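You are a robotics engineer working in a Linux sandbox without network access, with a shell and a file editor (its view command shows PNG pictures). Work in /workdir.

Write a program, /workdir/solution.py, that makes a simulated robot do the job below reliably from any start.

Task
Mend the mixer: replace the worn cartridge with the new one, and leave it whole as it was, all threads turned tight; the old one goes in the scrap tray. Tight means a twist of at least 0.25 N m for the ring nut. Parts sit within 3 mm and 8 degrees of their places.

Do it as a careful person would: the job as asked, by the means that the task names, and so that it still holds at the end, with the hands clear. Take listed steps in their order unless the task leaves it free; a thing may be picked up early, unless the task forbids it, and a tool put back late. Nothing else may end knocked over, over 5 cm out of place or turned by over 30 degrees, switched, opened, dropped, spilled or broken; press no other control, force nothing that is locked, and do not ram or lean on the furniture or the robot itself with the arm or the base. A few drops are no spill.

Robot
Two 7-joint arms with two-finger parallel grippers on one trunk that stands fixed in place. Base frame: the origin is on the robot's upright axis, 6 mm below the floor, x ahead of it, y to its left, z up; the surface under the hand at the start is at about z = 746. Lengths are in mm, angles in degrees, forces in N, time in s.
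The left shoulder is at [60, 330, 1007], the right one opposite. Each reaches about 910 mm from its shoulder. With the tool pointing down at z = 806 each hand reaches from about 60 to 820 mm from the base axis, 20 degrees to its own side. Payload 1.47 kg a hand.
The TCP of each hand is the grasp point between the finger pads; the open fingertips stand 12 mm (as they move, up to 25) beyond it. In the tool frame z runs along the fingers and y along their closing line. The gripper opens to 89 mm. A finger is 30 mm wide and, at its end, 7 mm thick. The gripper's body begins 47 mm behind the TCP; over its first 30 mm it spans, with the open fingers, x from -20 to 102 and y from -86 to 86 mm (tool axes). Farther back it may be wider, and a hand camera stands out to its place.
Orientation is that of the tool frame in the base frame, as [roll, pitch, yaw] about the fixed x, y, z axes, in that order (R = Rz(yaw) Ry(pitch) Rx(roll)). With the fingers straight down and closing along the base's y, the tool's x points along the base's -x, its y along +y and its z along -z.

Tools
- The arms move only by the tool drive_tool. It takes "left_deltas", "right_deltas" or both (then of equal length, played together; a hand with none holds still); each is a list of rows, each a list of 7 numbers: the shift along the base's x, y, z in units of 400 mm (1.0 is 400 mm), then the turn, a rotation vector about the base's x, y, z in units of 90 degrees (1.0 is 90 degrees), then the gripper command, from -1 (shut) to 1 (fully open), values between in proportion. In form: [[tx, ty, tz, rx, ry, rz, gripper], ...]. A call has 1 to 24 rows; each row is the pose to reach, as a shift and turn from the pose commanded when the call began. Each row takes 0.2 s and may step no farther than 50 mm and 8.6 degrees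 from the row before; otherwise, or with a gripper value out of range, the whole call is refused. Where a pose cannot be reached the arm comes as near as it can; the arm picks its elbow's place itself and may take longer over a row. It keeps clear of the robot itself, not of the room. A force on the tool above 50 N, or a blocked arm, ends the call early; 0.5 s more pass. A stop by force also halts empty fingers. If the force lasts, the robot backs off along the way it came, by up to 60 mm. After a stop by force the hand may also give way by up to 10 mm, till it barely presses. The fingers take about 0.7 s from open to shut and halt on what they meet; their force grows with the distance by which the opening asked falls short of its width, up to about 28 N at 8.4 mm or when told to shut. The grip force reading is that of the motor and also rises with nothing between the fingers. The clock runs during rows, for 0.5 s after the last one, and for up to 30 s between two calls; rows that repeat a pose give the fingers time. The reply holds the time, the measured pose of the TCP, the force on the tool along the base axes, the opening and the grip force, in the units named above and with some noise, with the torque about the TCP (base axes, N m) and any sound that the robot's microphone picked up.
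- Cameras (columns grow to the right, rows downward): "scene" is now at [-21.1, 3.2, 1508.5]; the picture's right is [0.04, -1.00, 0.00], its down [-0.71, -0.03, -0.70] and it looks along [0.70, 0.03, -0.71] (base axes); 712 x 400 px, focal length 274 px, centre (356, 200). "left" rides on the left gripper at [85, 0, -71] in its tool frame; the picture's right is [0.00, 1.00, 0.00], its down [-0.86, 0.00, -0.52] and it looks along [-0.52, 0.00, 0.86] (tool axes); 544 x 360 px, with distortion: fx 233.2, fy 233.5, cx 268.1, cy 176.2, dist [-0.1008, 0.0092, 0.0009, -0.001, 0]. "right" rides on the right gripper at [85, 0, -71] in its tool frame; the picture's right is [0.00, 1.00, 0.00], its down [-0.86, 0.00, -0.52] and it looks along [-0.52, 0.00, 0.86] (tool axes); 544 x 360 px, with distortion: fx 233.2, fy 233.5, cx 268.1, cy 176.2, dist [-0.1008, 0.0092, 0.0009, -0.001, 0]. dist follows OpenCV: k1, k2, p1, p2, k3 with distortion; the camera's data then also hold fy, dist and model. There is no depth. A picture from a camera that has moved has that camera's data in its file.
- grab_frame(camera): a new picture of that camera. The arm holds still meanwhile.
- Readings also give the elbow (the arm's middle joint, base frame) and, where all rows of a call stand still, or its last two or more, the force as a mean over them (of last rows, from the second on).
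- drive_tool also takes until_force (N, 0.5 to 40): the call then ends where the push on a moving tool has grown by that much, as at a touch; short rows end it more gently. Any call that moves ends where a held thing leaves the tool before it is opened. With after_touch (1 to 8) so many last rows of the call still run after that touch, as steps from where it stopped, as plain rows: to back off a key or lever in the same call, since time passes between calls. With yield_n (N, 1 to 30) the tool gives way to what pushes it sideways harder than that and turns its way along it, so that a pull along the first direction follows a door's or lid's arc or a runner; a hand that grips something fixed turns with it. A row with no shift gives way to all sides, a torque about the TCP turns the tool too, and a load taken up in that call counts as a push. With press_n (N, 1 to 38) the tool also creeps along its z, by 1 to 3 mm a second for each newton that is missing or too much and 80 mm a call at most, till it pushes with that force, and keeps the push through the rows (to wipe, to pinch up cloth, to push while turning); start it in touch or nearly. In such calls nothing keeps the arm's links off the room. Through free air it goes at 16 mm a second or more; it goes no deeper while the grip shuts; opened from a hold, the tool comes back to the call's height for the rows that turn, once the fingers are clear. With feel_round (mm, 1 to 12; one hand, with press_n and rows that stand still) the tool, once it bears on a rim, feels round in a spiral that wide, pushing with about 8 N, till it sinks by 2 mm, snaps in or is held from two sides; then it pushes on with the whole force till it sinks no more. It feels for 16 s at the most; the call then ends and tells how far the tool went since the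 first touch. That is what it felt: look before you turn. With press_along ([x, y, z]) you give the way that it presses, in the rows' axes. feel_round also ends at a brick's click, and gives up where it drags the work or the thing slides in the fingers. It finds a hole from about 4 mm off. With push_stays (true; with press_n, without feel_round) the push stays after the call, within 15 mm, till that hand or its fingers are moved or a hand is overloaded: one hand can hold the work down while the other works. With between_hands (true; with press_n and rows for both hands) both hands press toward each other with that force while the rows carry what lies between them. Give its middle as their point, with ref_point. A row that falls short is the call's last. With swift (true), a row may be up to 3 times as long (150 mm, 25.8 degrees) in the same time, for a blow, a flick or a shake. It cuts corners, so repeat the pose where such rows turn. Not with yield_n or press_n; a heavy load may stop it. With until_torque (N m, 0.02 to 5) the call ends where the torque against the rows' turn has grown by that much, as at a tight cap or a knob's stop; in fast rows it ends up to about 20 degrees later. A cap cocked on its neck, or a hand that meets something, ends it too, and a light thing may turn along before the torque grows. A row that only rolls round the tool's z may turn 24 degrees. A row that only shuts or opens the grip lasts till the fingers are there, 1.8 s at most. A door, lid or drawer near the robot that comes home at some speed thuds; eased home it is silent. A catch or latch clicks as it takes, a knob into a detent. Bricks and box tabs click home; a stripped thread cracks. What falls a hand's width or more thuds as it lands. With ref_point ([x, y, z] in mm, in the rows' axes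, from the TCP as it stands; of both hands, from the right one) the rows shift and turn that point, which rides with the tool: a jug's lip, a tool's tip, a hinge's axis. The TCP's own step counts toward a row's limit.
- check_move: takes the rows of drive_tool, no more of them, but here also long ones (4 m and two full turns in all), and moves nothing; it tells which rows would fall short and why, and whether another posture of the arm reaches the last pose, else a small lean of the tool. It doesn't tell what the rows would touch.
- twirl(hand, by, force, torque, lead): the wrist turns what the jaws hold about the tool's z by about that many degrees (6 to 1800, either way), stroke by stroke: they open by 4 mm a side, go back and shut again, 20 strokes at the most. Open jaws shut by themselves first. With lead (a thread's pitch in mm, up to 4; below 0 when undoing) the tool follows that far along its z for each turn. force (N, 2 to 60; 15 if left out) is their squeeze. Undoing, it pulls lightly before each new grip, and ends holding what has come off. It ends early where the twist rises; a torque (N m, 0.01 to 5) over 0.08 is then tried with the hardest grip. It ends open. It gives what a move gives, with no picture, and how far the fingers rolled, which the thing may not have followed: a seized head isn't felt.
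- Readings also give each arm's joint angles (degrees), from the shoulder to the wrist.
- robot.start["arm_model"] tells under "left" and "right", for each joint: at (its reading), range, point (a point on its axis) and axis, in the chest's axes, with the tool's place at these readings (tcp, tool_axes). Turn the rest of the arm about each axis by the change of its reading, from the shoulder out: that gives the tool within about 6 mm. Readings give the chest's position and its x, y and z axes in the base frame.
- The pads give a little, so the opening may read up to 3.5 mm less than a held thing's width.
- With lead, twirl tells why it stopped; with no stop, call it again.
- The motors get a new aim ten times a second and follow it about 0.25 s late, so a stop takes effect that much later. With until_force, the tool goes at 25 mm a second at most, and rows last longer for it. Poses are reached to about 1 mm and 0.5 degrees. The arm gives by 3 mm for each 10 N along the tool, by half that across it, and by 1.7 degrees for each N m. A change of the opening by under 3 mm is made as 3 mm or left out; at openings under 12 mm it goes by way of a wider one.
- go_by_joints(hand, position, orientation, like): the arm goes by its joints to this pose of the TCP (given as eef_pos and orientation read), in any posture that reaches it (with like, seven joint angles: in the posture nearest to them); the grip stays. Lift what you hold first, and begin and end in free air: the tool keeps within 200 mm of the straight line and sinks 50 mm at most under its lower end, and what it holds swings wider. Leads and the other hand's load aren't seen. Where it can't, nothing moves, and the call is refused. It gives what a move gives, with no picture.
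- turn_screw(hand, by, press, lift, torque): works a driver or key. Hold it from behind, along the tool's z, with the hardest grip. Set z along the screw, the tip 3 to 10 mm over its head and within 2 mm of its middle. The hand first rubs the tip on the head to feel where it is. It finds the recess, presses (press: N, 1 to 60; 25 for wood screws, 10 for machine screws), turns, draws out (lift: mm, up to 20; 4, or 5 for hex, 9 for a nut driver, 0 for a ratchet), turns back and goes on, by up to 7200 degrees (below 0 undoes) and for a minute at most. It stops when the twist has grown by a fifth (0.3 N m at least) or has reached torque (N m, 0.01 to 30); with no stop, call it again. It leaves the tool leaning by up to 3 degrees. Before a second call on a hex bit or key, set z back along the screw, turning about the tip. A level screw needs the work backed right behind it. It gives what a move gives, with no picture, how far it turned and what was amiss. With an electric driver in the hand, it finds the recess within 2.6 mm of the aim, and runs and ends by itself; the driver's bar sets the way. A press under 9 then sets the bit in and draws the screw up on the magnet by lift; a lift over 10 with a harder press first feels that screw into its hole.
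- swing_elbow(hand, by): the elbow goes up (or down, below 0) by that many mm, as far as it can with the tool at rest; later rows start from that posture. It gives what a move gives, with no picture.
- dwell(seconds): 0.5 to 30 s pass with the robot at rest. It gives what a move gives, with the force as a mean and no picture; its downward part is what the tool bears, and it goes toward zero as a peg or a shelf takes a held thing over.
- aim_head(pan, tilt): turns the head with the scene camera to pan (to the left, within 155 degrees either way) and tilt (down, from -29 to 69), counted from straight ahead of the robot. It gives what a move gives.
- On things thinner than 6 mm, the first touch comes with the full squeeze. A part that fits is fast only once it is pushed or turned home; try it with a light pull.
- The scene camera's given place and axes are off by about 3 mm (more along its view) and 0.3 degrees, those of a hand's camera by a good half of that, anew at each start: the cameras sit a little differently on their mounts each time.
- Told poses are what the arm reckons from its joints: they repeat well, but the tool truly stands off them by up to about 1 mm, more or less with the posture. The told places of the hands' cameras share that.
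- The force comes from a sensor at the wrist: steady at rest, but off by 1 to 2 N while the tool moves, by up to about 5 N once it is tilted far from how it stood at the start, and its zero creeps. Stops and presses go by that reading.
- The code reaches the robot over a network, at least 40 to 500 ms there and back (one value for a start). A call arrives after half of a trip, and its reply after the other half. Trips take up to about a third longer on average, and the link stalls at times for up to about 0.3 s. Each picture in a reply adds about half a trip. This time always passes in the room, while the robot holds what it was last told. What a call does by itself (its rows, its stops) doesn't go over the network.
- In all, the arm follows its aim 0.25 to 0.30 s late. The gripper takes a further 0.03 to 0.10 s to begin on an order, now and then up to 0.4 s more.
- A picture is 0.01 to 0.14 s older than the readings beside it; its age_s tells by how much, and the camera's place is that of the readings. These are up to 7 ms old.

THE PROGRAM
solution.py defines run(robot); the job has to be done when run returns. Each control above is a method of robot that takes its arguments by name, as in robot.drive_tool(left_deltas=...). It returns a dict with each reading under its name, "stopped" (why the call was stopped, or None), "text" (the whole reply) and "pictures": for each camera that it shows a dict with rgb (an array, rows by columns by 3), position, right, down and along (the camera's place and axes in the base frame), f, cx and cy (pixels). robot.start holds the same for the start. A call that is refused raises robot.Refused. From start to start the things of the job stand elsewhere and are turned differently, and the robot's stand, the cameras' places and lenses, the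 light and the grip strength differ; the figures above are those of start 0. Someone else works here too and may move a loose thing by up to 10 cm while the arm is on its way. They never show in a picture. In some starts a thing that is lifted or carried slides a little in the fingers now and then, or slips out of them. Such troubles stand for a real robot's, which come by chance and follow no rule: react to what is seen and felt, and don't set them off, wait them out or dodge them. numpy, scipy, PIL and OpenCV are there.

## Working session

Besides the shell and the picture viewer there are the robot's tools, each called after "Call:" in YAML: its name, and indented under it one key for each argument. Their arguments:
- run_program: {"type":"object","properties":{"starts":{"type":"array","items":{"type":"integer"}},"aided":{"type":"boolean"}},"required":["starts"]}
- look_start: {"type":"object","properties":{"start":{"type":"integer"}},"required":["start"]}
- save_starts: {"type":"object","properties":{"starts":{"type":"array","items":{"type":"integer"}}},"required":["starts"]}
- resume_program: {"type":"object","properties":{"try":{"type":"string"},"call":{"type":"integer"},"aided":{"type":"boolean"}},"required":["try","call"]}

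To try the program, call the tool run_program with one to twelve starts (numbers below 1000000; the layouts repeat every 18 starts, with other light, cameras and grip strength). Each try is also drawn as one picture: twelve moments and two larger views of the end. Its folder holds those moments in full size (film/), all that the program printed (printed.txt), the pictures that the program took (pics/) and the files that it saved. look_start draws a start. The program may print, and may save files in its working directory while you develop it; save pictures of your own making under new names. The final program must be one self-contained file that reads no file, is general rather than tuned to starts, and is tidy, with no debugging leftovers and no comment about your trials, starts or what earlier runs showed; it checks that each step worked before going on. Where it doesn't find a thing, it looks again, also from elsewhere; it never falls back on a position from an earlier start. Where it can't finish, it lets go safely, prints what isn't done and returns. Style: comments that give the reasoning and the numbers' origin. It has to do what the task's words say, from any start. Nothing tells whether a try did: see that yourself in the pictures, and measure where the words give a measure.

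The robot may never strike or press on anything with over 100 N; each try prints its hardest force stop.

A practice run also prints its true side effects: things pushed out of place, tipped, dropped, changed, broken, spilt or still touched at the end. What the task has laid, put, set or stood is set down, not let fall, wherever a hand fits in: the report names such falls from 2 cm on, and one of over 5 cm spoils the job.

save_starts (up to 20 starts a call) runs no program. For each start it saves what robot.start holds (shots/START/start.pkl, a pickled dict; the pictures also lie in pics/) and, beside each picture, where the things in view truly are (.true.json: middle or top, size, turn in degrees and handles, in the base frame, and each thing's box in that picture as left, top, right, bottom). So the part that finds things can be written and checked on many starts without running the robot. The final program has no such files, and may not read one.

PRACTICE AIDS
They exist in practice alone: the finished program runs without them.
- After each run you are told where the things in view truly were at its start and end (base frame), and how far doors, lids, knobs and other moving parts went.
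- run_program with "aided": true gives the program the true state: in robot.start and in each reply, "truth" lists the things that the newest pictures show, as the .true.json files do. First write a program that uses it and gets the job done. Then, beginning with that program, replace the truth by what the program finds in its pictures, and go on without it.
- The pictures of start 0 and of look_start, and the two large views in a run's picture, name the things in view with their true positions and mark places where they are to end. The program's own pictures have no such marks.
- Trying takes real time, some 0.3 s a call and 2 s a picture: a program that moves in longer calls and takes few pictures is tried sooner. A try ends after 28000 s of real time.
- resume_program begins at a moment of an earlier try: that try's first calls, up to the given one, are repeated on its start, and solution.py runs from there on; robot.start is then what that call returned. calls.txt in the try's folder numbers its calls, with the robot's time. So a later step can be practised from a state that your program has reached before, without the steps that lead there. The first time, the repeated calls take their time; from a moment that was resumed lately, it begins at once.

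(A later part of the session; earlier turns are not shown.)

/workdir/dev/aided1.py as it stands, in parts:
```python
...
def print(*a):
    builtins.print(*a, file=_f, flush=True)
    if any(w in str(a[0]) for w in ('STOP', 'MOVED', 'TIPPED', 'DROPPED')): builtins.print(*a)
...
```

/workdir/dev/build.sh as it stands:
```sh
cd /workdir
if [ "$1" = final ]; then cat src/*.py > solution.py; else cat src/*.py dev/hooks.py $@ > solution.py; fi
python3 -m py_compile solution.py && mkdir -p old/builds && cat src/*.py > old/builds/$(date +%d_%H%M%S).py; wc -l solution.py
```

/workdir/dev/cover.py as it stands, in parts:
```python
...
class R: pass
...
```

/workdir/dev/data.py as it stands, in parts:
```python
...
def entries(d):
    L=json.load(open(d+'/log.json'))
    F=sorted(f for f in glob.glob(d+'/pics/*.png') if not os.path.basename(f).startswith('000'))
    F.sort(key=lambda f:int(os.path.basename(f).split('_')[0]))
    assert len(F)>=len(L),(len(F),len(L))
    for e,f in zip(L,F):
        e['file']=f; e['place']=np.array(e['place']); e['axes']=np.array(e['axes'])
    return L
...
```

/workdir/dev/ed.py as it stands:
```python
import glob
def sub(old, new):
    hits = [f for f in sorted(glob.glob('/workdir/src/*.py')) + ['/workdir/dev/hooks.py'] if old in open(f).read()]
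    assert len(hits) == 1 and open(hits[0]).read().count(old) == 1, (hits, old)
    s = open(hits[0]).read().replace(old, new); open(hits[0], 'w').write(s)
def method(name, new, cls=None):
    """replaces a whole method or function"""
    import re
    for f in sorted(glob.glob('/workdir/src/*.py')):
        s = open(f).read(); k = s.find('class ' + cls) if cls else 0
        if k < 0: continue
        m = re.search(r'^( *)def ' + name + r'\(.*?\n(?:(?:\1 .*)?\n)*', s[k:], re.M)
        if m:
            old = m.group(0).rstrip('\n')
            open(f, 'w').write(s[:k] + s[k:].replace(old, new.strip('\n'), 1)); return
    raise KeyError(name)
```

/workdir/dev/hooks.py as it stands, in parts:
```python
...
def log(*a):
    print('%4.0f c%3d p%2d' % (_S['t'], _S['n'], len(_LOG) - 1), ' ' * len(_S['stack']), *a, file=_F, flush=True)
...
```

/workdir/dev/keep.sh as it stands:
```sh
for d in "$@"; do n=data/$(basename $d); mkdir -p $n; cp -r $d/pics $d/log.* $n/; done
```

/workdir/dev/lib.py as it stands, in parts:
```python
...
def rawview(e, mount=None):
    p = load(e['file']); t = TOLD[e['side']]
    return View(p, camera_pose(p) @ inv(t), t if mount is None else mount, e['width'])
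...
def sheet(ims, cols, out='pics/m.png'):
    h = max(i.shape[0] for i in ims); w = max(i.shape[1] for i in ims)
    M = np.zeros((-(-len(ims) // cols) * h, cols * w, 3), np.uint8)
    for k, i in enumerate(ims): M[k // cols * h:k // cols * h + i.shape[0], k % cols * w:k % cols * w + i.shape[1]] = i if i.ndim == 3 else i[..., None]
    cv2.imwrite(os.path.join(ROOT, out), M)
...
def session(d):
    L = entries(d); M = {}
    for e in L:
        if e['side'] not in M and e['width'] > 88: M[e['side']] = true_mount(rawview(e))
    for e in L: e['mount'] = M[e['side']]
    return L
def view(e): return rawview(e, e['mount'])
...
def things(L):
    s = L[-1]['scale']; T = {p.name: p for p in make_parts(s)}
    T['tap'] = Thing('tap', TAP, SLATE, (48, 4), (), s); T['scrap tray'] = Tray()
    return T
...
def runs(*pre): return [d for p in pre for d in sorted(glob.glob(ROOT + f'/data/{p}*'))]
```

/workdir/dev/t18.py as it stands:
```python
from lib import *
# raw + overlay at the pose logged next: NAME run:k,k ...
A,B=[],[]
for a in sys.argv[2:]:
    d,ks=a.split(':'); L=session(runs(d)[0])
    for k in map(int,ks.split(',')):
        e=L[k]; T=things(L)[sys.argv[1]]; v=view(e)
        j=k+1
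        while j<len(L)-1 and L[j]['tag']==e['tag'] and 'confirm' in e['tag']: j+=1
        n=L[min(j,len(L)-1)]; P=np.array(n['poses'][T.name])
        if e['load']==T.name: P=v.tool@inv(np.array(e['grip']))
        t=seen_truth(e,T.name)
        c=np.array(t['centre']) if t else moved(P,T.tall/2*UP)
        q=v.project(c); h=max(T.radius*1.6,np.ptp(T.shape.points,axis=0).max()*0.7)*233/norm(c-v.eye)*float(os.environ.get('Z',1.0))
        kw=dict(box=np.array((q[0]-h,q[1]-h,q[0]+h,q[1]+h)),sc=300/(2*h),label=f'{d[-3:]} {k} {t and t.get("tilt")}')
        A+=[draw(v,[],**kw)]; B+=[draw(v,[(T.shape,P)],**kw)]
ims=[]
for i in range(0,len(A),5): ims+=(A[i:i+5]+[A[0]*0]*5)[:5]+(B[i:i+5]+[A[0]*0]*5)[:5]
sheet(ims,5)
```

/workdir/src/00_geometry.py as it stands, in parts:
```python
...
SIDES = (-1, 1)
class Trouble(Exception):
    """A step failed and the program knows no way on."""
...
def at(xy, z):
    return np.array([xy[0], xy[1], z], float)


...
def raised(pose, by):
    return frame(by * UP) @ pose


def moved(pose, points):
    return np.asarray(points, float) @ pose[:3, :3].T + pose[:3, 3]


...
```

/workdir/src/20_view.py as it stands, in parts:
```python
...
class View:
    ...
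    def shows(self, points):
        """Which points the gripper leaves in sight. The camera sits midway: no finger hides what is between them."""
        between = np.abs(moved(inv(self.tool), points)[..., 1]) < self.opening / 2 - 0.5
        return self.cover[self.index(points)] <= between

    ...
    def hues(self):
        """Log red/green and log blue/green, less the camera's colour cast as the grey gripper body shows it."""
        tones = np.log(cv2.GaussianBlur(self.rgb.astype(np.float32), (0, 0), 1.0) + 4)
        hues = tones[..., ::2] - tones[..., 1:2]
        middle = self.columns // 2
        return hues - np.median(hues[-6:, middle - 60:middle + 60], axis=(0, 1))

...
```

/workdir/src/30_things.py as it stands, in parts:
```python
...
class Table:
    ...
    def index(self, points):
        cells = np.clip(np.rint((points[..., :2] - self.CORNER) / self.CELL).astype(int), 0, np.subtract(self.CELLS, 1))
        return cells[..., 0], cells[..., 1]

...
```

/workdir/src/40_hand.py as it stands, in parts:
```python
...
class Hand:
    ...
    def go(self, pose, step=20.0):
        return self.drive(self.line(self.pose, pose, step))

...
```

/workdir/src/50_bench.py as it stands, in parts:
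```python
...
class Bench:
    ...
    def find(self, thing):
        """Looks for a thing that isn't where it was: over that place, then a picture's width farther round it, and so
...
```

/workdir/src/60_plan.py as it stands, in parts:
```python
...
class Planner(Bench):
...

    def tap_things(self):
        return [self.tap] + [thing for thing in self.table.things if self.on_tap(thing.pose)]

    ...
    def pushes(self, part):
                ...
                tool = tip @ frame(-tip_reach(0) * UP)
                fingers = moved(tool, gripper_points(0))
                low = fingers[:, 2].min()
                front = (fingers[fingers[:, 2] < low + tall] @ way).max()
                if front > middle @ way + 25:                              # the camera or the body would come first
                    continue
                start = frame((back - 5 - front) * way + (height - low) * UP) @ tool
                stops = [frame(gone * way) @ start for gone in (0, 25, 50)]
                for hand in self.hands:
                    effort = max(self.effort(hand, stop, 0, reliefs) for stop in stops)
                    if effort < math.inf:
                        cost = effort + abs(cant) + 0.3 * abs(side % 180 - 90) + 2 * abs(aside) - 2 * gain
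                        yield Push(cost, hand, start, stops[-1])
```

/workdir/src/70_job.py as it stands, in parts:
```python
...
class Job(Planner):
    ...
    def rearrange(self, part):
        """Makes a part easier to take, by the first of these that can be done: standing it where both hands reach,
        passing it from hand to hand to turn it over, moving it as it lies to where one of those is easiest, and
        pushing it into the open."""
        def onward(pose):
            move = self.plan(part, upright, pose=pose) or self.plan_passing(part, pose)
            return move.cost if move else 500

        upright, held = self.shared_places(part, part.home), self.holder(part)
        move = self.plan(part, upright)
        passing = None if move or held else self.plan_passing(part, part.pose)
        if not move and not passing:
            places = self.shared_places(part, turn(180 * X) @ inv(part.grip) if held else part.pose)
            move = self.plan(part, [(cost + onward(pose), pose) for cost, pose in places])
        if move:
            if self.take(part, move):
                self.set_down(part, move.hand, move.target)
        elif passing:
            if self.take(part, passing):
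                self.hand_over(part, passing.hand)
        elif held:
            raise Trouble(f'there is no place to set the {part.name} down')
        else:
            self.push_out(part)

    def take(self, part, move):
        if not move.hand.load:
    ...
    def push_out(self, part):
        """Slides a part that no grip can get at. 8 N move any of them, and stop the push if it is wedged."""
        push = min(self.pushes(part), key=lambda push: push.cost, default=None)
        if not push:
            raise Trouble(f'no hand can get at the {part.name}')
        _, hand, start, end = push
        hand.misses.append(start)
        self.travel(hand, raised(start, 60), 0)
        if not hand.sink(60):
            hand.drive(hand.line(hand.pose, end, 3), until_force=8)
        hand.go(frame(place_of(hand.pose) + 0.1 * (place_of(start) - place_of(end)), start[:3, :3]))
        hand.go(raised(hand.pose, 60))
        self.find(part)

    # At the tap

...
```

```bash
cd /workdir; N=4 python3 dev/brief.py 059 > /dev/null; grep -h "DROPPED-ELBOW" data/059_start{309,310,231}/log.txt | sed 's/  */ /g; s/array//g; s/\.//g' | cut -c1-200; grep -h "said" data/059*/log.txt | grep -v "heard: \(pop\|snap\)" | sed 's/.*said://' | cut -c1-110 | sort | uniq -c | sort -rn | head -12; cat /tmp/c0.log /tmp/c1.log; grep -B6 -A4 "passed its limit" data/059_start309/log.txt | cut -c1-150
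```

```text
 151 c 43 p 8 DROPPED-ELBOW True [ 7 50 19 60 -15 72 16] (([-14, 78, 91, 56, -81, 97, 34]), ([-2, -2, 0])) [ 6 50 20 59 -17 73 17]
 197 c 67 p10 DROPPED-ELBOW True [ 7 52 18 62 -16 68 6] (([-15, 79, 86, 58, -79, 92, 25]), ([ 2, -3, -0])) [ 4 53 24 62 -21 70 8]
 230 c 84 p12 DROPPED-ELBOW True [ 6 51 20 61 -17 70 7] (([ 6, 51, 20, 61, -17, 70, 7]), ([-0, -0, 0])) [ 6 51 20 61 -17 71 7]
 408 c136 p16 DROPPED-ELBOW True [17 50 1 62 -1 68 -0] (([-15, 76, 84, 58, -76, 92, 24]), ([-1, -1, 0])) [ 8 49 18 58 -15 75 5]
 126 c 43 p 8 DROPPED-ELBOW True [ 37 51 -29 63 24 66 -3] (([ 53, 76, -87, 58, 79, 90, -18]), ([-4, 2, -0])) [ 36 50 -27 62 22 68 -2]
 167 c 68 p10 DROPPED-ELBOW True [ 32 51 -20 65 19 61 -21] (([ 54, 78, -83, 61, 79, 86, -39]), ([0, 2, 0])) [ 33 51 -22 65 20 63 -22]
 195 c 85 p12 DROPPED-ELBOW True [ 33 51 -22 64 19 64 -11] (([ 33, 51, -22, 64, 19, 64, -11]), ([ 0, -0, 0])) [ 33 50 -22 63 19 65 -11]
 403 c141 p18 DROPPED-ELBOW True [21 49 -1 64 1 62 -3] (([ 53, 74, -80, 60, 74, 86, -28]), ([-1, 1, 0])) [ 33 49 -23 61 19 68 -11]
 145 c 43 p 8 DROPPED-ELBOW True [ 3 35 2 82 -1 63 -18] (([-39, 63, 77, 78, -61, 84, 10]), ([-3, -5, 0])) [ 1 34 5 80 -3 65 -18]
 182 c 65 p10 DROPPED-ELBOW True [ 2 38 3 84 -2 58 -8] (([-39, 65, 74, 79, -62, 80, 20]), ([-1, -3, 0])) [ -6 38 14 83 -10 61 -4]
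 213 c 85 p12 DROPPED-ELBOW True [-3 37 10 82 -7 61 5] (([-3, 37, 10, 82, -7, 61, 5]), ([-0, -0, 0])) [-3 36 10 82 -7 62 5]
 389 c136 p16 DROPPED-ELBOW True [ 14 37 -13 83 9 61 -4] (([ 48, 64, -76, 78, 62, 82, -29]), ([-1, 1, -0])) [ 26 38 -30 79 19 69 -10]
      5  fingers rolled: -890.0 | strokes: 6
      3  fingers rolled: 1060.0 | strokes: 7
      2  fingers rolled: -540.0 | strokes: 4 | stopped: it has come off its thread and is still held
      2  fingers rolled: -360.0 | strokes: 3 | stopped: it has come off its thread and is still held
      1  the left tool went since the first touch: [0.6, 0.5, -0.5] | stopped in row 4 (left hand): it sank and bears 
      1  the left tool went since the first touch: [0.0, -0.3, 0.1] | stopped in row 4 (left hand): it sank and bears 
      1  the left tool went since the first touch: [-1.5, 0.3, 0.1] | stopped in row 4 (left hand): it sank and bears 
      1  the left tool went since the first touch: [-1.4, -0.1, -0.1] | stopped in row 4 (left hand): it sank and bear
      1  the left tool went since the first touch: [-1.0, -0.1, 0.1] | stopped in row 4 (left hand): it sank and bears
      1  the left tool went since the first touch: [-0.9, -0.1, 0.2] | stopped in row 4 (left hand): it sank and bears
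      1  the left tool went since the first touch: [-0.8, 0.7, 0.1] | stopped in row 4 (left hand): it sank and bears 
      1  the left tool went since the first touch: [-0.8, 0.1, 0.0] | stopped in row 4 (left hand): it sank and bears 
222 stop ring [-96.  -7.] 1 FAIL | 222 ring nut [-52. -22.] 4 FAIL | 222 ring nut [-59.   0.] 3 ok | 222 worn cart [-52. -12.] 3 ok | 222 worn cart [-67.  94.] 1 FAIL | 226 lever [-34.  61.] 1 FAIL | 226 stop ring [-41.  30.] 1 FAIL | 226 ring nut [-31.  54.] 1 FAIL | 226 worn cart [-43. -87.] 1 ok | 226 worn cart [-33. -47.] 2 FAIL | 230 lever [43. 38.] 2 ok | 232 stop ring [-52.  27.] 2 ok | 232 worn cart [-69.  -0.] 1 ok | 232 worn cart [ 35. -30.] 1 ok | 
solved 7 of 14 159
223 worn cart [-85.  59.] 1 ok | 223 worn cart [-76.  50.] 1 ok | 225 ring nut [-34. -46.] 1 FAIL | 227 lever [-27.  48.] 1 FAIL | 227 dome [-65.  31.] 5 push | 227 stop ring [-64.  10.] 1 FAIL | 227 stop ring [-47. -10.] 2 FAIL | 227 ring nut [-55. -25.] 2 FAIL | 227 worn cart [170.  50.] 1 FAIL | 227 worn cart [117.  55.] 2 ok | 227 worn cart [ 25. -38.] 1 FAIL | 229 lever [-62. -10.] 3 ok | 229 dome [-105.  -28.] 3 FAIL | 229 ring nut [-102.   59.] 1 FAIL | 229 worn cart [36. 94.] 2 ok | 229 worn cart [-68.   4.] 5 push | 231 lever [-38. -40.] 1 FAIL | 231 ring nut [-58.  -6.] 1 FAIL | 231 ring nut [-70. -24.] 1 FAIL | 231 worn cart [-88.  39.] 1 ok | 231 worn cart [-26.  43.] 1 FAIL | 231 worn cart [-57. -23.] 3 ok | 233 dome [-70.  -7.] 5 push | 233 stop ring [-35. -45.] 1 FAIL | 
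solved 7 of 24 523
 815 c300 p45     grasp lever True dw -0.2 F 28.3 
 815 c300 p45    pick_up lever True 
 820 c302 p46     regard lever m0.78 d[-0.5 -0.  -0. ] rot[-0.  -0.  -0.2] ERR [ 0.9  0.1 -0. ] yaw 0.2 truetilt 0 
 831 c308 p46     sink True gap 1.8 
 831 c308 p46    slide_on lever True 
 840 c313 p46      sink True 
 851 c321 p46         said: heard: snap | stopped in row 2 (left hand): the force on the tool passed its limit at 50 N (the readings are from after th
 851 c321 p46      strain -1 True n9 gone 0.9 peak 22.9 side 7.2 
 852 c322 p46     press_home lever True 
 854 c324 p47         rise -0.25 score 116 next 75
 854 c324 p47     seated lever True 
```

```bash
cd /workdir; python3 - <<'E'
import sys; sys.path.insert(0,'dev')
from ed import *
sub('''        for hand in self.hands:
            hand.misses.clear()
        for _ in range(20):''','''        self.forget_misses()
        for _ in range(20):''')
sub('''    def tap_things(self):''','''    def forget_misses(self):
        """False if there were none."""
        there_were = any(hand.misses for hand in self.hands)
        for hand in self.hands:
            hand.misses.clear()
        return there_were

    def tap_things(self):''')
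sub('''        else:
            self.push_out(part)
''','''        elif not self.push_out(part) and not self.forget_misses():
            raise Trouble(f'no hand can get at the {part.name}')
''')
sub('''        pushing it into the open."""''','''        pushing it into the open. If none can, the grips that have failed get another go."""''')
sub('''        """Slides a part that no grip can get at. 8 N move any of them, and stop the push if it is wedged."""''',
'''        """Slides a part that no grip can get at; False if no push can either.
        8 N move any of them, and stop the push if it is wedged."""''')
sub('''        if not push:
            raise Trouble(f'no hand can get at the {part.name}')
''','''        if not push:
            return False
''')
sub('''        hand.go(raised(hand.pose, 60))
        self.find(part)
''','''        hand.go(raised(hand.pose, 60))
        self.find(part)
        return True
''')
E
awk 'length>120' src/*.py; sh dev/build.sh
```

```text
1755 solution.py
```

Call:
run_program:
  starts: [312,313,314,315,316,317,318,319,320,321,322,323]
  aided: true

```text
start 312: the program ran to its end; ended at 826 s after 302 calls; force stops 0; side effects: none; picture: runs/060_start312/film.png
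truly, at the start (base frame, mm): new cartridge middle [765.0, 81.0, 765.0], turned 43.0 degrees; dome cover middle [690.0, 224.0, 828.0], turned -91.0 degrees; tap lever middle [661.0, 225.0, 860.0], turned -91.0 degrees; scrap top [531.0, 154.0, 734.0], turned 50.0 degrees; scrap tray middle [531.0, 154.0, 743.0], turned 50.0 degrees
truly, at the end (base frame, mm): dome cover middle [690.0, 224.0, 828.0], turned -91.0 degrees; tap lever middle [661.0, 225.0, 860.0], turned -91.0 degrees; worn cartridge middle [532.0, 153.0, 769.0], turned -99.0 degrees; scrap top [531.0, 154.0, 734.0], turned 50.0 degrees; scrap tray middle [531.0, 154.0, 743.0], turned 50.0 degrees

start 313: the program ran to its end; ended at 1345 s after 449 calls; force stops 0; side effects: none; picture: runs/060_start313/film.png
truly, at the start (base frame, mm): new cartridge middle [541.0, 259.0, 769.0], turned 147.0 degrees; dome cover middle [669.0, 238.0, 831.0], turned -87.0 degrees; tap lever middle [639.0, 237.0, 864.0], turned -87.0 degrees; scrap top [510.0, 54.0, 737.0], turned -13.0 degrees; scrap tray middle [510.0, 54.0, 747.0], turned -13.0 degrees
truly, at the end (base frame, mm): dome cover middle [669.0, 238.0, 831.0], turned -88.0 degrees; tap lever middle [639.0, 237.0, 864.0], turned -88.0 degrees; worn cartridge middle [511.0, 54.0, 773.0], turned -118.0 degrees; scrap top [510.0, 54.0, 737.0], turned -13.0 degrees

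start 314: the program ran to its end; ended at 741 s after 312 calls; force stops 0; side effects: none; picture: runs/060_start314/film.png
truly, at the start (base frame, mm): new cartridge middle [714.0, -126.0, 770.0], turned 112.0 degrees; dome cover middle [669.0, 180.0, 831.0], turned -87.0 degrees; tap lever middle [641.0, 178.0, 862.0], turned -87.0 degrees; scrap top [685.0, 32.0, 740.0], turned -103.0 degrees; scrap tray middle [685.0, 32.0, 750.0], turned -103.0 degrees
truly, at the end (base frame, mm): dome cover middle [669.0, 180.0, 831.0], turned -87.0 degrees; tap lever middle [641.0, 178.0, 862.0], turned -87.0 degrees; worn cartridge middle [684.0, 32.0, 774.0], turned -103.0 degrees; scrap top [685.0, 32.0, 740.0], turned -103.0 degrees

start 315: the program ran to its end; ended at 797 s after 314 calls; force stops 0; side effects: none; picture: runs/060_start315/film.png
truly, at the start (base frame, mm): new cartridge middle [527.0, -64.0, 775.0], turned -45.0 degrees; dome cover middle [723.0, 163.0, 840.0], turned -92.0 degrees; tap lever middle [693.0, 164.0, 873.0], turned -92.0 degrees; scrap top [692.0, -88.0, 742.0], turned -79.0 degrees
truly, at the end (base frame, mm): dome cover middle [723.0, 163.0, 840.0], turned -95.0 degrees; tap lever middle [693.0, 164.0, 873.0], turned -92.0 degrees; worn cartridge middle [690.0, -86.0, 779.0], turned -106.0 degrees; scrap top [692.0, -88.0, 742.0], turned -79.0 degrees

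start 316: the program ran to its end; ended at 746 s after 329 calls; force stops 0; side effects: none; picture: runs/060_start316/film.png
truly, at the start (base frame, mm): new cartridge middle [722.0, 24.0, 776.0], turned -36.0 degrees; dome cover middle [719.0, 161.0, 840.0], turned -96.0 degrees; tap lever middle [689.0, 164.0, 874.0], turned -96.0 degrees; scrap top [582.0, -149.0, 743.0], turned -124.0 degrees; scrap tray middle [582.0, -149.0, 753.0], turned -124.0 degrees
truly, at the end (base frame, mm): dome cover middle [719.0, 161.0, 840.0], turned -96.0 degrees; tap lever middle [689.0, 163.0, 874.0], turned -95.0 degrees; worn cartridge middle [582.0, -149.0, 780.0], turned -124.0 degrees; scrap top [582.0, -149.0, 743.0], turned -124.0 degrees

start 317: the program ran to its end; ended at 891 s after 300 calls; force stops 0; side effects: none; picture: runs/060_start317/film.png
truly, at the start (base frame, mm): new cartridge middle [576.0, 206.0, 768.0], turned 123.0 degrees; dome cover middle [703.0, 304.0, 834.0], turned -84.0 degrees; tap lever middle [673.0, 300.0, 867.0], turned -84.0 degrees; scrap top [546.0, 56.0, 735.0], turned -102.0 degrees; scrap tray middle [546.0, 56.0, 745.0], turned -102.0 degrees
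truly, at the end (base frame, mm): dome cover middle [703.0, 304.0, 834.0], turned -84.0 degrees; tap lever middle [673.0, 300.0, 867.0], turned -83.0 degrees; worn cartridge middle [545.0, 57.0, 772.0], turned -104.0 degrees; scrap top [546.0, 56.0, 735.0], turned -102.0 degrees

start 318: the program ran to its end; ended at 737 s after 326 calls; force stops 0; side effects: none; picture: runs/060_start318/film.png
truly, at the start (base frame, mm): new cartridge middle [745.0, -64.0, 779.0], turned 55.0 degrees; dome cover middle [678.0, 74.0, 844.0], turned -90.0 degrees; tap lever middle [648.0, 74.0, 877.0], turned -90.0 degrees; scrap top [666.0, -233.0, 747.0], turned -169.0 degrees
truly, at the end (base frame, mm): dome cover middle [678.0, 74.0, 844.0], turned -90.0 degrees; tap lever middle [648.0, 74.0, 877.0], turned -90.0 degrees; worn cartridge middle [665.0, -232.0, 783.0], turned -128.0 degrees; scrap top [666.0, -233.0, 747.0], turned -169.0 degrees

start 319: the program ran to its end; ended at 740 s after 308 calls; force stops 1, the hardest at 50 N; side effects: none; picture: runs/060_start319/film.png
truly, at the start (base frame, mm): new cartridge middle [793.0, 91.0, 777.0], turned 104.0 degrees; dome cover middle [706.0, 196.0, 841.0], turned -86.0 degrees; tap lever middle [676.0, 194.0, 875.0], turned -86.0 degrees; scrap top [624.0, 30.0, 745.0], turned 108.0 degrees; scrap tray middle [624.0, 30.0, 754.0], turned 108.0 degrees
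truly, at the end (base frame, mm): dome cover middle [706.0, 196.0, 841.0], turned -86.0 degrees; tap lever middle [676.0, 194.0, 875.0], turned -86.0 degrees; worn cartridge middle [628.0, 31.0, 781.0], turned -102.0 degrees; scrap top [624.0, 30.0, 745.0], turned 108.0 degrees

start 320: the program ran to its end; ended at 710 s after 295 calls; force stops 0; side effects: none; picture: runs/060_start320/film.png
truly, at the start (base frame, mm): new cartridge middle [652.0, -27.0, 766.0], turned 163.0 degrees; dome cover middle [719.0, 103.0, 826.0], turned -83.0 degrees; tap lever middle [691.0, 100.0, 857.0], turned -83.0 degrees; scrap top [889.0, -162.0, 735.0], turned -110.0 degrees
truly, at the end (base frame, mm): dome cover middle [719.0, 103.0, 826.0], turned -83.0 degrees; tap lever middle [691.0, 100.0, 857.0], turned -83.0 degrees; worn cartridge middle [890.0, -161.0, 769.0], turned -49.0 degrees; scrap top [889.0, -162.0, 735.0], turned -110.0 degrees

start 321: the program ran to its end; ended at 786 s after 278 calls; force stops 0; side effects: none; picture: runs/060_start321/film.png
truly, at the start (base frame, mm): new cartridge middle [540.0, 200.0, 777.0], turned -164.0 degrees; dome cover middle [686.0, 278.0, 840.0], turned -84.0 degrees; tap lever middle [657.0, 275.0, 873.0], turned -84.0 degrees; scrap top [602.0, -56.0, 745.0], turned -59.0 degrees; scrap tray middle [602.0, -56.0, 755.0], turned -59.0 degrees
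truly, at the end (base frame, mm): dome cover middle [686.0, 278.0, 840.0], turned -81.0 degrees; tap lever middle [657.0, 276.0, 873.0], turned -86.0 degrees; worn cartridge middle [602.0, -56.0, 781.0], turned -118.0 degrees; scrap top [602.0, -56.0, 745.0], turned -59.0 degrees

start 322: the program ran to its end; ended at 724 s after 285 calls; force stops 0; side effects: none; picture: runs/060_start322/film.png
truly, at the start (base frame, mm): new cartridge middle [719.0, 37.0, 768.0], turned -21.0 degrees; dome cover middle [699.0, 164.0, 829.0], turned -93.0 degrees; tap lever middle [671.0, 166.0, 860.0], turned -93.0 degrees; scrap top [571.0, -50.0, 738.0], turned 136.0 degrees; scrap tray middle [571.0, -50.0, 747.0], turned 136.0 degrees
truly, at the end (base frame, mm): dome cover middle [699.0, 164.0, 829.0], turned -93.0 degrees; tap lever middle [671.0, 165.0, 860.0], turned -92.0 degrees; worn cartridge middle [570.0, -47.0, 772.0], turned -119.0 degrees; scrap top [571.0, -50.0, 738.0], turned 136.0 degrees

start 323: the program ran to its end; ended at 810 s after 350 calls; force stops 0; side effects: none; picture: runs/060_start323/film.png
truly, at the start (base frame, mm): new cartridge middle [648.0, -88.0, 786.0], turned 77.0 degrees; dome cover middle [686.0, 119.0, 852.0], turned -88.0 degrees; tap lever middle [655.0, 118.0, 886.0], turned -88.0 degrees; scrap top [788.0, -75.0, 752.0], turned -97.0 degrees
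truly, at the end (base frame, mm): dome cover middle [686.0, 119.0, 852.0], turned -88.0 degrees; tap lever middle [655.0, 118.0, 886.0], turned -88.0 degrees; worn cartridge middle [788.0, -71.0, 790.0], turned -129.0 degrees; scrap top [788.0, -75.0, 752.0], turned -97.0 degrees
```

```bash
cd /workdir; N=16 python3 dev/brief.py 060
```

```text
== 060_start312  826 c302 p43  END cpu 81

== 060_start313 1345 c449 p95  END cpu 768
c 48 p10 check lever False ERR [1 0 0]
c 59 p14 confirm lever False 
c 68 p18 find lever m0.58 [662 390 758] h-173 t180 ERR [ 2 -2 -4] yaw 5 tt 0 
c 90 p20 check dome False ERR [ 0 0 1]
c101 p24 confirm dome False 
c110 p28 find dome m0.82 [500 357 733] h-177 t0 ERR [ 0 0 -1] yaw 1 tt 0 
c176 p34 check worn True m0.63 [511 55 733] h152 t0 ERR [-2 1 -5 ] yaw 0 tt 0 
c272 p48 check dome True m0.40 [498 357 733] h-177 t0 ERR [-1 0 -1] yaw 1 tt 0 
c318 p56 confirm lever False 
c327 p60 find lever m0.81 [663 390 734] h-177 t0 ERR [1 1 0] yaw 1 tt 0 
c330 p61 check lever True m0.32 [664 390 734] h-178 t0 ERR [2 1 0] yaw 0 tt 0 
c333 p62 check lever False ERR [2 1 0]
... 7 more
c385 p82 check lever False ERR [2 1 0]
c396 p86 confirm lever False 
c405 p90 find lever m0.78 [663 390 734] h-177 t0 ERR [1 1 0] yaw 1 tt 0 
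c445 p95 check worn True m0.63 [513 53 733] h151 t0 ERR [ 1 0 -5 ] yaw -1 tt 0 
== 060_start314  741 c312 p43  END cpu 103

== 060_start315  797 c314 p47  END cpu 106
c 68 p14 find dome m0.69 [587 64 739 ] h178 t0 ERR [0 0 1] yaw 2 tt 0 
c191 p30 find ring nut m0.98 [551 182 739 ] h178 t0 ERR [0 0 1] yaw 164 tt 0 
== 060_start316  746 c329 p45  END cpu 96
c172 p23 check ring nut False ERR [-5 61 -1]
c182 p27 find ring nut m0.90 [505 97 739] h174 t0 ERR [ 0 0 -1] yaw 4 tt 0 
== 060_start317  891 c300 p41  END cpu 126
c 50 p12 find lever m0.82 [675 415 734] h-120 t0 ERR [ 1 0 3] yaw 0 tt 0 
== 060_start318  737 c326 p47  END cpu 70

== 060_start319  740 c308 p43  END cpu 106
c298 p41 said: heard: snap |  the force on the tool passed its limit at 50 N 
== 060_start320  710 c295 p43  END cpu 90
c223 p34 rise -2.50 score 40 next 19
c255 p38 rise -2.00 score 60 next 40
== 060_start321  786 c278 p39  END cpu 95

== 060_start322  724 c285 p39  END cpu 85

== 060_start323  810 c350 p54  END cpu 95
c147 p21 regard worn m0.72 d[-14 0 -9] rot[ -1 -16 2] ERR [-6 0 2] yaw -7 tt 0 
c147 p21 set_down worn False 
c194 p28 check ring nut False ERR [-79 -55 2]
c204 p32 find ring nut m0.85 [554 148 750 ] h-178 t0 ERR [0 0 2] yaw 42 tt 0 
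c218 p35 regard ring nut m0.26 d[0 0 0 ] rot[ 0 0 0] ERR [0 0 2] yaw 44 tt 45 
c218 p35 slide_on ring nut False 
c220 p36 regard ring nut m0.29 d[-13 0 17 ] rot[ 0 -17 0 ] ERR [ 6 -8 -16] yaw 45 tt 45 
```

```bash
cd /workdir/dev; python3 t18.py lever 060_start313:10,13,14,61,62,82; sed -n '/c218 p35/,+14p' ../data/060_start323/log.txt | sed 's/  */ /g' | cut -c1-150
```

```text
 534 c218 p35 regard ring nut m0.26 d[-0.1 0. -0. ] rot[ 0. -0. -0.] ERR [0. 0.2 1.7] yaw 43.8 truetilt 45 
 534 c218 p35 slide_on ring nut False 
 534 c218 p35 plan ring nut left cost 23 side -60 lean 0 -> [475. 93. 750.] h-178.2 t0.0 
 540 c220 p36 regard ring nut m0.29 d[-12.6 -0.1 17. ] rot[ 0. -17.1 -0. ] ERR [ 5.6 -8.3 -15.9] yaw 44.9 truetilt 45 
 547 c222 p36 sink True gap -2.9 
 549 c225 p37 check ring nut True m0.93 [460.2 115.3 750. ] h-178.2 t0.0 ERR [0.2 0.3 1.6] yaw 37.8 truetilt 0 
 549 c225 p37 set_down ring nut True 
 549 c225 p37 rearrange ring nut None 
 549 c225 p37 advance ring nut False 
 549 c225 p37 plan ring nut left cost 1 side 150 lean 0 -> [686.2 119.2 840. ] h-178.2 t0.0 
 556 c228 p38 check ring nut True m0.83 [461. 114.8 750. ] h-178.2 t0.0 ERR [ 1. -0.2 1.6] yaw 37.8 truetilt 0 
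 560 c230 p38 sink False 
 560 c231 p39 check ring nut True m0.72 [461.2 114.4 750. ] h-178.2 t0.0 ERR [ 1.2 -0.6 1.6] yaw 37.8 truetilt 0 
 566 c237 p39 grasp ring nut True dw 0.9 F 27.4 
 566 c237 p39 pick_up ring nut True 
```

View /workdir/pics/m.png

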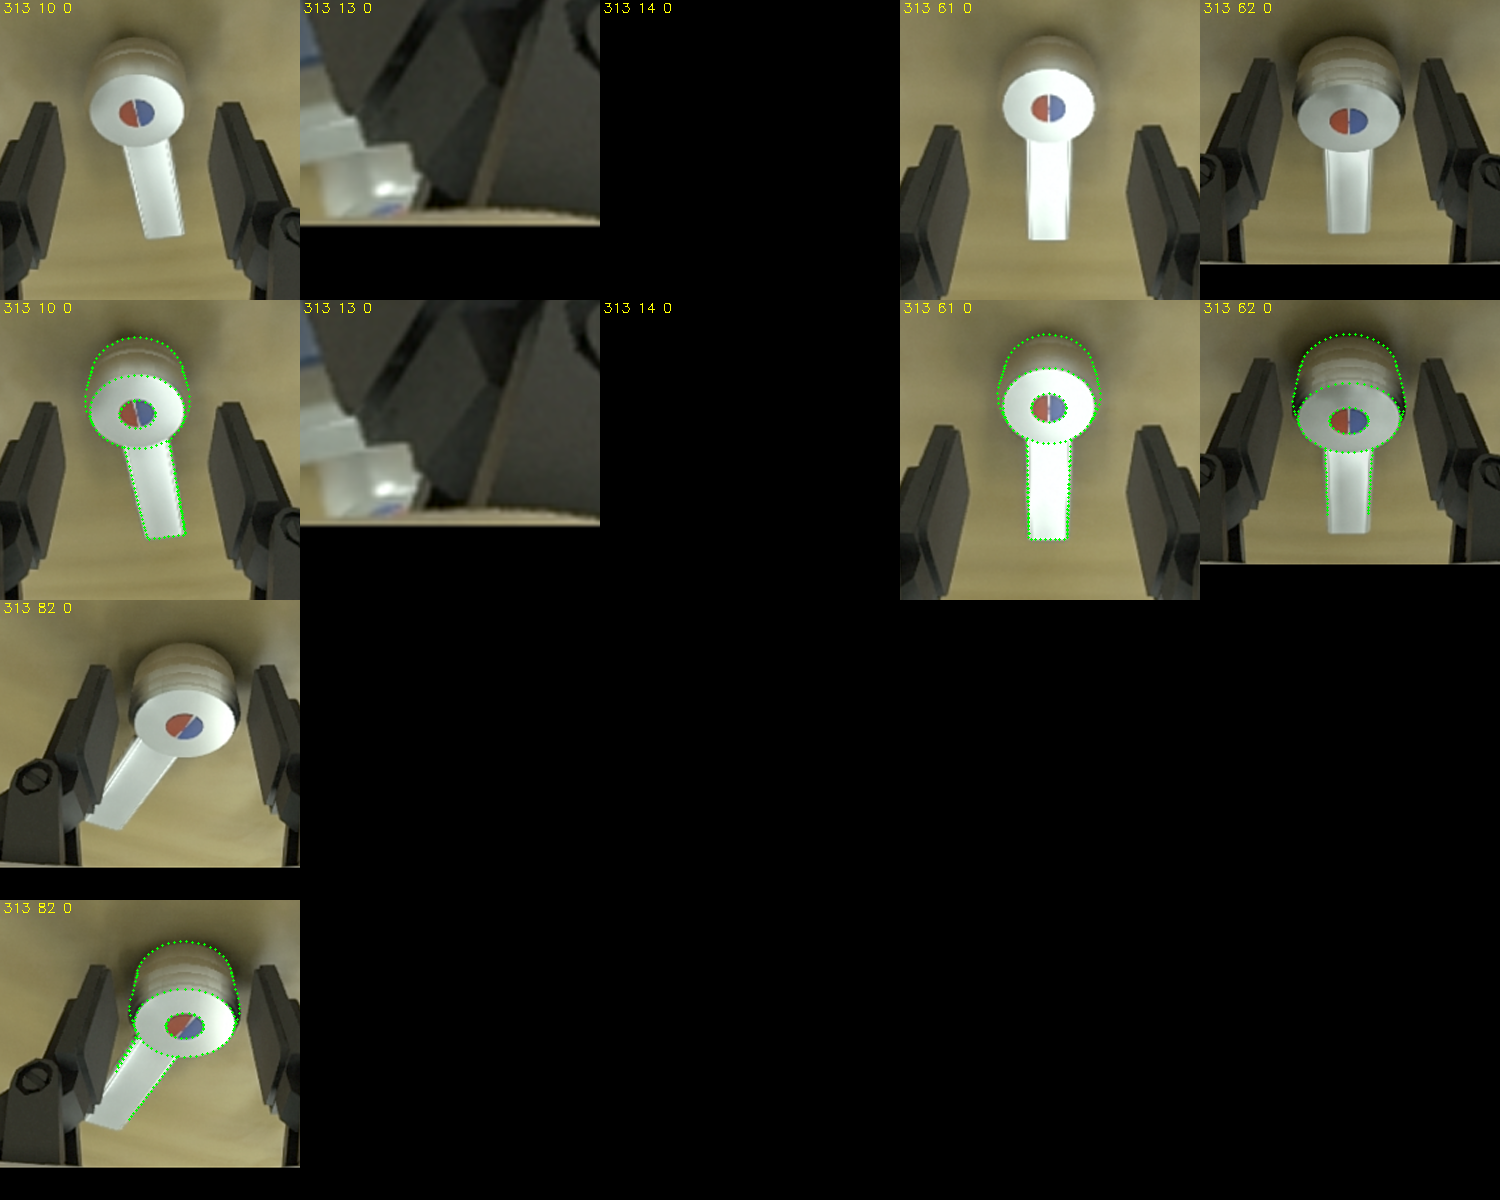

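```bash
cd /workdir/dev; cat > t35.py <<'E'
from cover import *
seen=set(); ims=[]; R=[]
for d in runs('060','059','047','043','040','034','03','029'):
    s=d.split('start')[1]
    if s in seen: continue
    seen.add(s)
    try: L=entries(d)
    except Exception: continue
    for k in (1,4):
        v=rawview(L[k]); tones=np.log(cv2.GaussianBlur(v.rgb.astype(np.float32),(0,0),1.0)+4); h=tones[...,::2]-tones[...,1:2]
        rows=np.median(h[-40:,212:332],axis=1); cast=np.median(h[-6:,212:332],axis=(0,1))
        fin=np.median(np.vstack([h[v.index(moved(v.tool,[(x,sg*44.4,z) for x in range(-8,9,2) for z in range(-24,4,2)]))] for sg in SIDES]),axis=0)
        n=int((norm(rows-rows[-1],axis=1)<0.1)[::-1].argmin())
        R.append((round(float(norm(cast-fin)),2),s,L[k]['side'],n,cast,fin,v.centre))
R.sort(key=lambda r:-r[0])
for r in R[:8]: print(*r)
print(len(R),'rows of body',np.percentile([r[3] for r in R],[0,5,25,50,100]),'diff',np.percentile([r[4]-r[5] for r in R],[2,25,50,75,98],axis=0).T)
L=entries(runs('060_start313')[0]); L2=entries(runs('060_start314')[0])
sheet([rawview(e).rgb[...,::-1] for e in (L[4],L[62],L2[4],L2[10])],2)
E
python3 t35.py
```

```text
0.25 313 left 0 [ 0.08 -0.51] [ 0.01 -0.27] [268.1 176.2]
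0.24 310 right 14 [ 0.12 -0.1 ] [ 0.25 -0.3 ] [268.1 176.2]
0.23 208 left 19 [ 0.09 -0.16] [ 0.26 -0.32] [268.1 176.2]
0.23 156 right 14 [ 0.07 -0.04] [ 0.2  -0.24] [268.1 176.2]
0.21 222 left 15 [ 0.06 -0.11] [ 0.17 -0.29] [268.1 176.2]
0.21 228 left 12 [ 0.06 -0.17] [ 0.19 -0.34] [268.1 176.2]
0.21 210 right 21 [ 0.03 -0.12] [ 0.17 -0.27] [268.1 176.2]
0.21 215 right 18 [-0.03 -0.  ] [ 0.14 -0.13] [268.1 176.2]
132 rows of body [ 0.  4.  9. 14. 31.] diff [[-0.15 -0.12 -0.1  -0.08  0.05]
 [-0.01  0.09  0.11  0.14  0.17]]
```

View /workdir/pics/m.png

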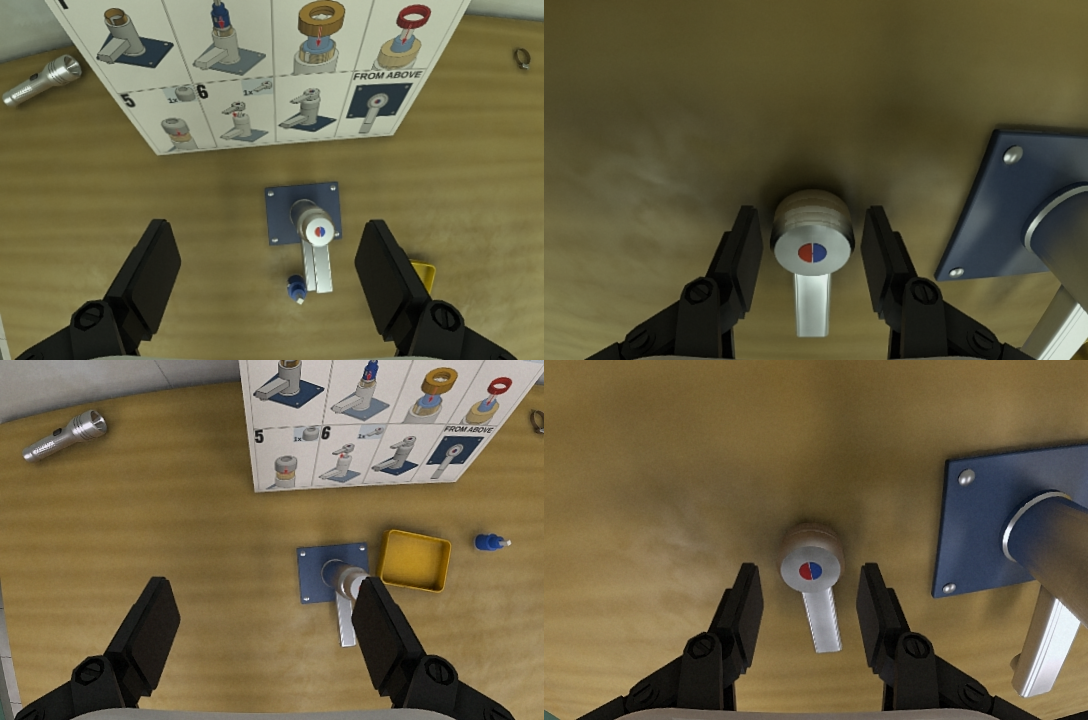

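```bash
cd /workdir; cd dev; cat > t36.py <<'E'
from cover import *
seen=set(); R=[]; H=collections.defaultdict(list)
for d in runs('060','059','047','043','040','034','029'):
    s=d.split('start')[1]
    if s in seen: continue
    seen.add(s)
    try: L=session(d); T=things(L)
    except Exception: continue
    for k,e in enumerate(L[:48]):
        v=view(e); tones=np.log(cv2.GaussianBlur(v.rgb.astype(np.float32),(0,0),1.0)+4); h=tones[...,::2]-tones[...,1:2]
        body=np.median(h[-6:,212:332],axis=(0,1)); fin=np.median(h[v.cover==1],axis=0)
        m=np.log(np.median(cv2.GaussianBlur(v.rgb.astype(np.float32),(0,0),1.0)[v.cover==1],axis=0)); raw=m[::2]-m[1]
        R.append((s,*(body-fin),*(body-raw),np.exp(m[1])))
        kind,_,name=e['tag'].split('/')[-1].partition(' ')
        todo=[(name,np.array(L[k+1]['poses'][name]))] if kind=='pick_up' and k+1<len(L) and name in T else []
        if kind=='set_down' and not e['load'] and k+1<len(L): todo=[(name,np.array(L[k+1]['poses'][name]))]
        if k<6:
            P=next(x for x in L if 'new cartridge' in x['poses'])['poses']; todo=[(n,np.array(P[n])) for n in ('tap','scrap tray','new cartridge')]
        for n,P in todo:
            c=moved(P,T[n].circle)
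            if v.shows(c).all(): H[n].append((s,h[v.index(c)],body,fin,raw))
pickle.dump((R,H),open('/tmp/hues.pkl','wb'))
A=np.array([r[1:] for r in R if r[0]!='313']); print(np.percentile(A,[0.5,5,50,95,99.5],axis=0))
for n,v in H.items():
    print(n,len(v))
    for i,nm in ((2,'body'),(3,'fin'),(4,'raw')):
        M=np.array([np.median(x[1],axis=0)-x[i] for x in v if x[0]!='313' or i>2]); print('   ',nm,np.percentile(M,[0,50,100],axis=0).T.ravel(),M.std(0))
E
python3 t36.py
```

```text
[[-0.15 -0.12 -0.23 -0.17 17.68]
 [-0.12 -0.04 -0.16 -0.04 20.77]
 [-0.06  0.06 -0.07  0.07 27.31]
 [ 0.03  0.16  0.04  0.22 36.88]
 [ 0.1   0.2   0.14  0.33 42.37]]
scrap tray 255
    body [-0.02  0.22  0.32 -2.02 -1.   -0.59] [0.04 0.25]
    fin [ 0.03  0.12  0.26 -1.89 -0.93 -0.47] [0.04 0.25]
    raw [ 0.05  0.15  0.25 -1.89 -0.95 -0.51] [0.04 0.25]
new cartridge 468
    body [-0.88 -0.47  0.12 -0.12  0.59  0.9 ] [0.14 0.1 ]
    fin [-0.85 -0.55  0.11 -0.08  0.67  0.93] [0.13 0.1 ]
    raw [-0.86 -0.53  0.19 -0.06  0.66  1.07] [0.13 0.12]
tap 252
    body [-0.45 -0.22 -0.02  0.05  0.26  0.48] [0.08 0.08]
    fin [-0.53 -0.31 -0.09  0.17  0.34  0.6 ] [0.08 0.09]
    raw [-0.49 -0.29 -0.05  0.12  0.32  0.6 ] [0.08 0.08]
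lever 151
    body [-0.28 -0.06  0.12 -0.22  0.1   0.33] [0.04 0.05]
    fin [-0.19 -0.13  0.02 -0.13  0.17  0.3 ] [0.03 0.05]
    raw [-0.19 -0.12  0.02 -0.14  0.18  0.3 ] [0.03 0.05]
dome 155
    body [-0.26 -0.06 -0.01  0.01  0.07  0.25] [0.04 0.04]
    fin [-0.18 -0.13 -0.07  0.05  0.15  0.24] [0.02 0.04]
    raw [-0.21 -0.14 -0.07  0.1   0.18  0.3 ] [0.03 0.04]
stop ring 163
    body [-0.1   0.66  0.98 -0.28  0.04  0.31] [0.12 0.1 ]
    fin [-0.18  0.58  0.99 -0.12  0.12  0.36] [0.12 0.09]
    raw [-0.2   0.54  1.08 -0.07  0.2   0.48] [0.12 0.1 ]
ring nut 168
    body [-0.    0.16  0.27 -1.05 -0.72 -0.04] [0.05 0.15]
    fin [-0.    0.1   0.21 -0.94 -0.68  0.  ] [0.04 0.15]
    raw [-0.06  0.07  0.24 -0.94 -0.59  0.06] [0.05 0.15]
worn cartridge 101
    body [ 0.1   0.19  0.31 -0.41 -0.23 -0.01] [0.04 0.07]
    fin [ 0.05  0.12  0.24 -0.3  -0.17 -0.02] [0.03 0.07]
    raw [ 0.03  0.1   0.27 -0.29 -0.05  0.18] [0.05 0.1 ]
```

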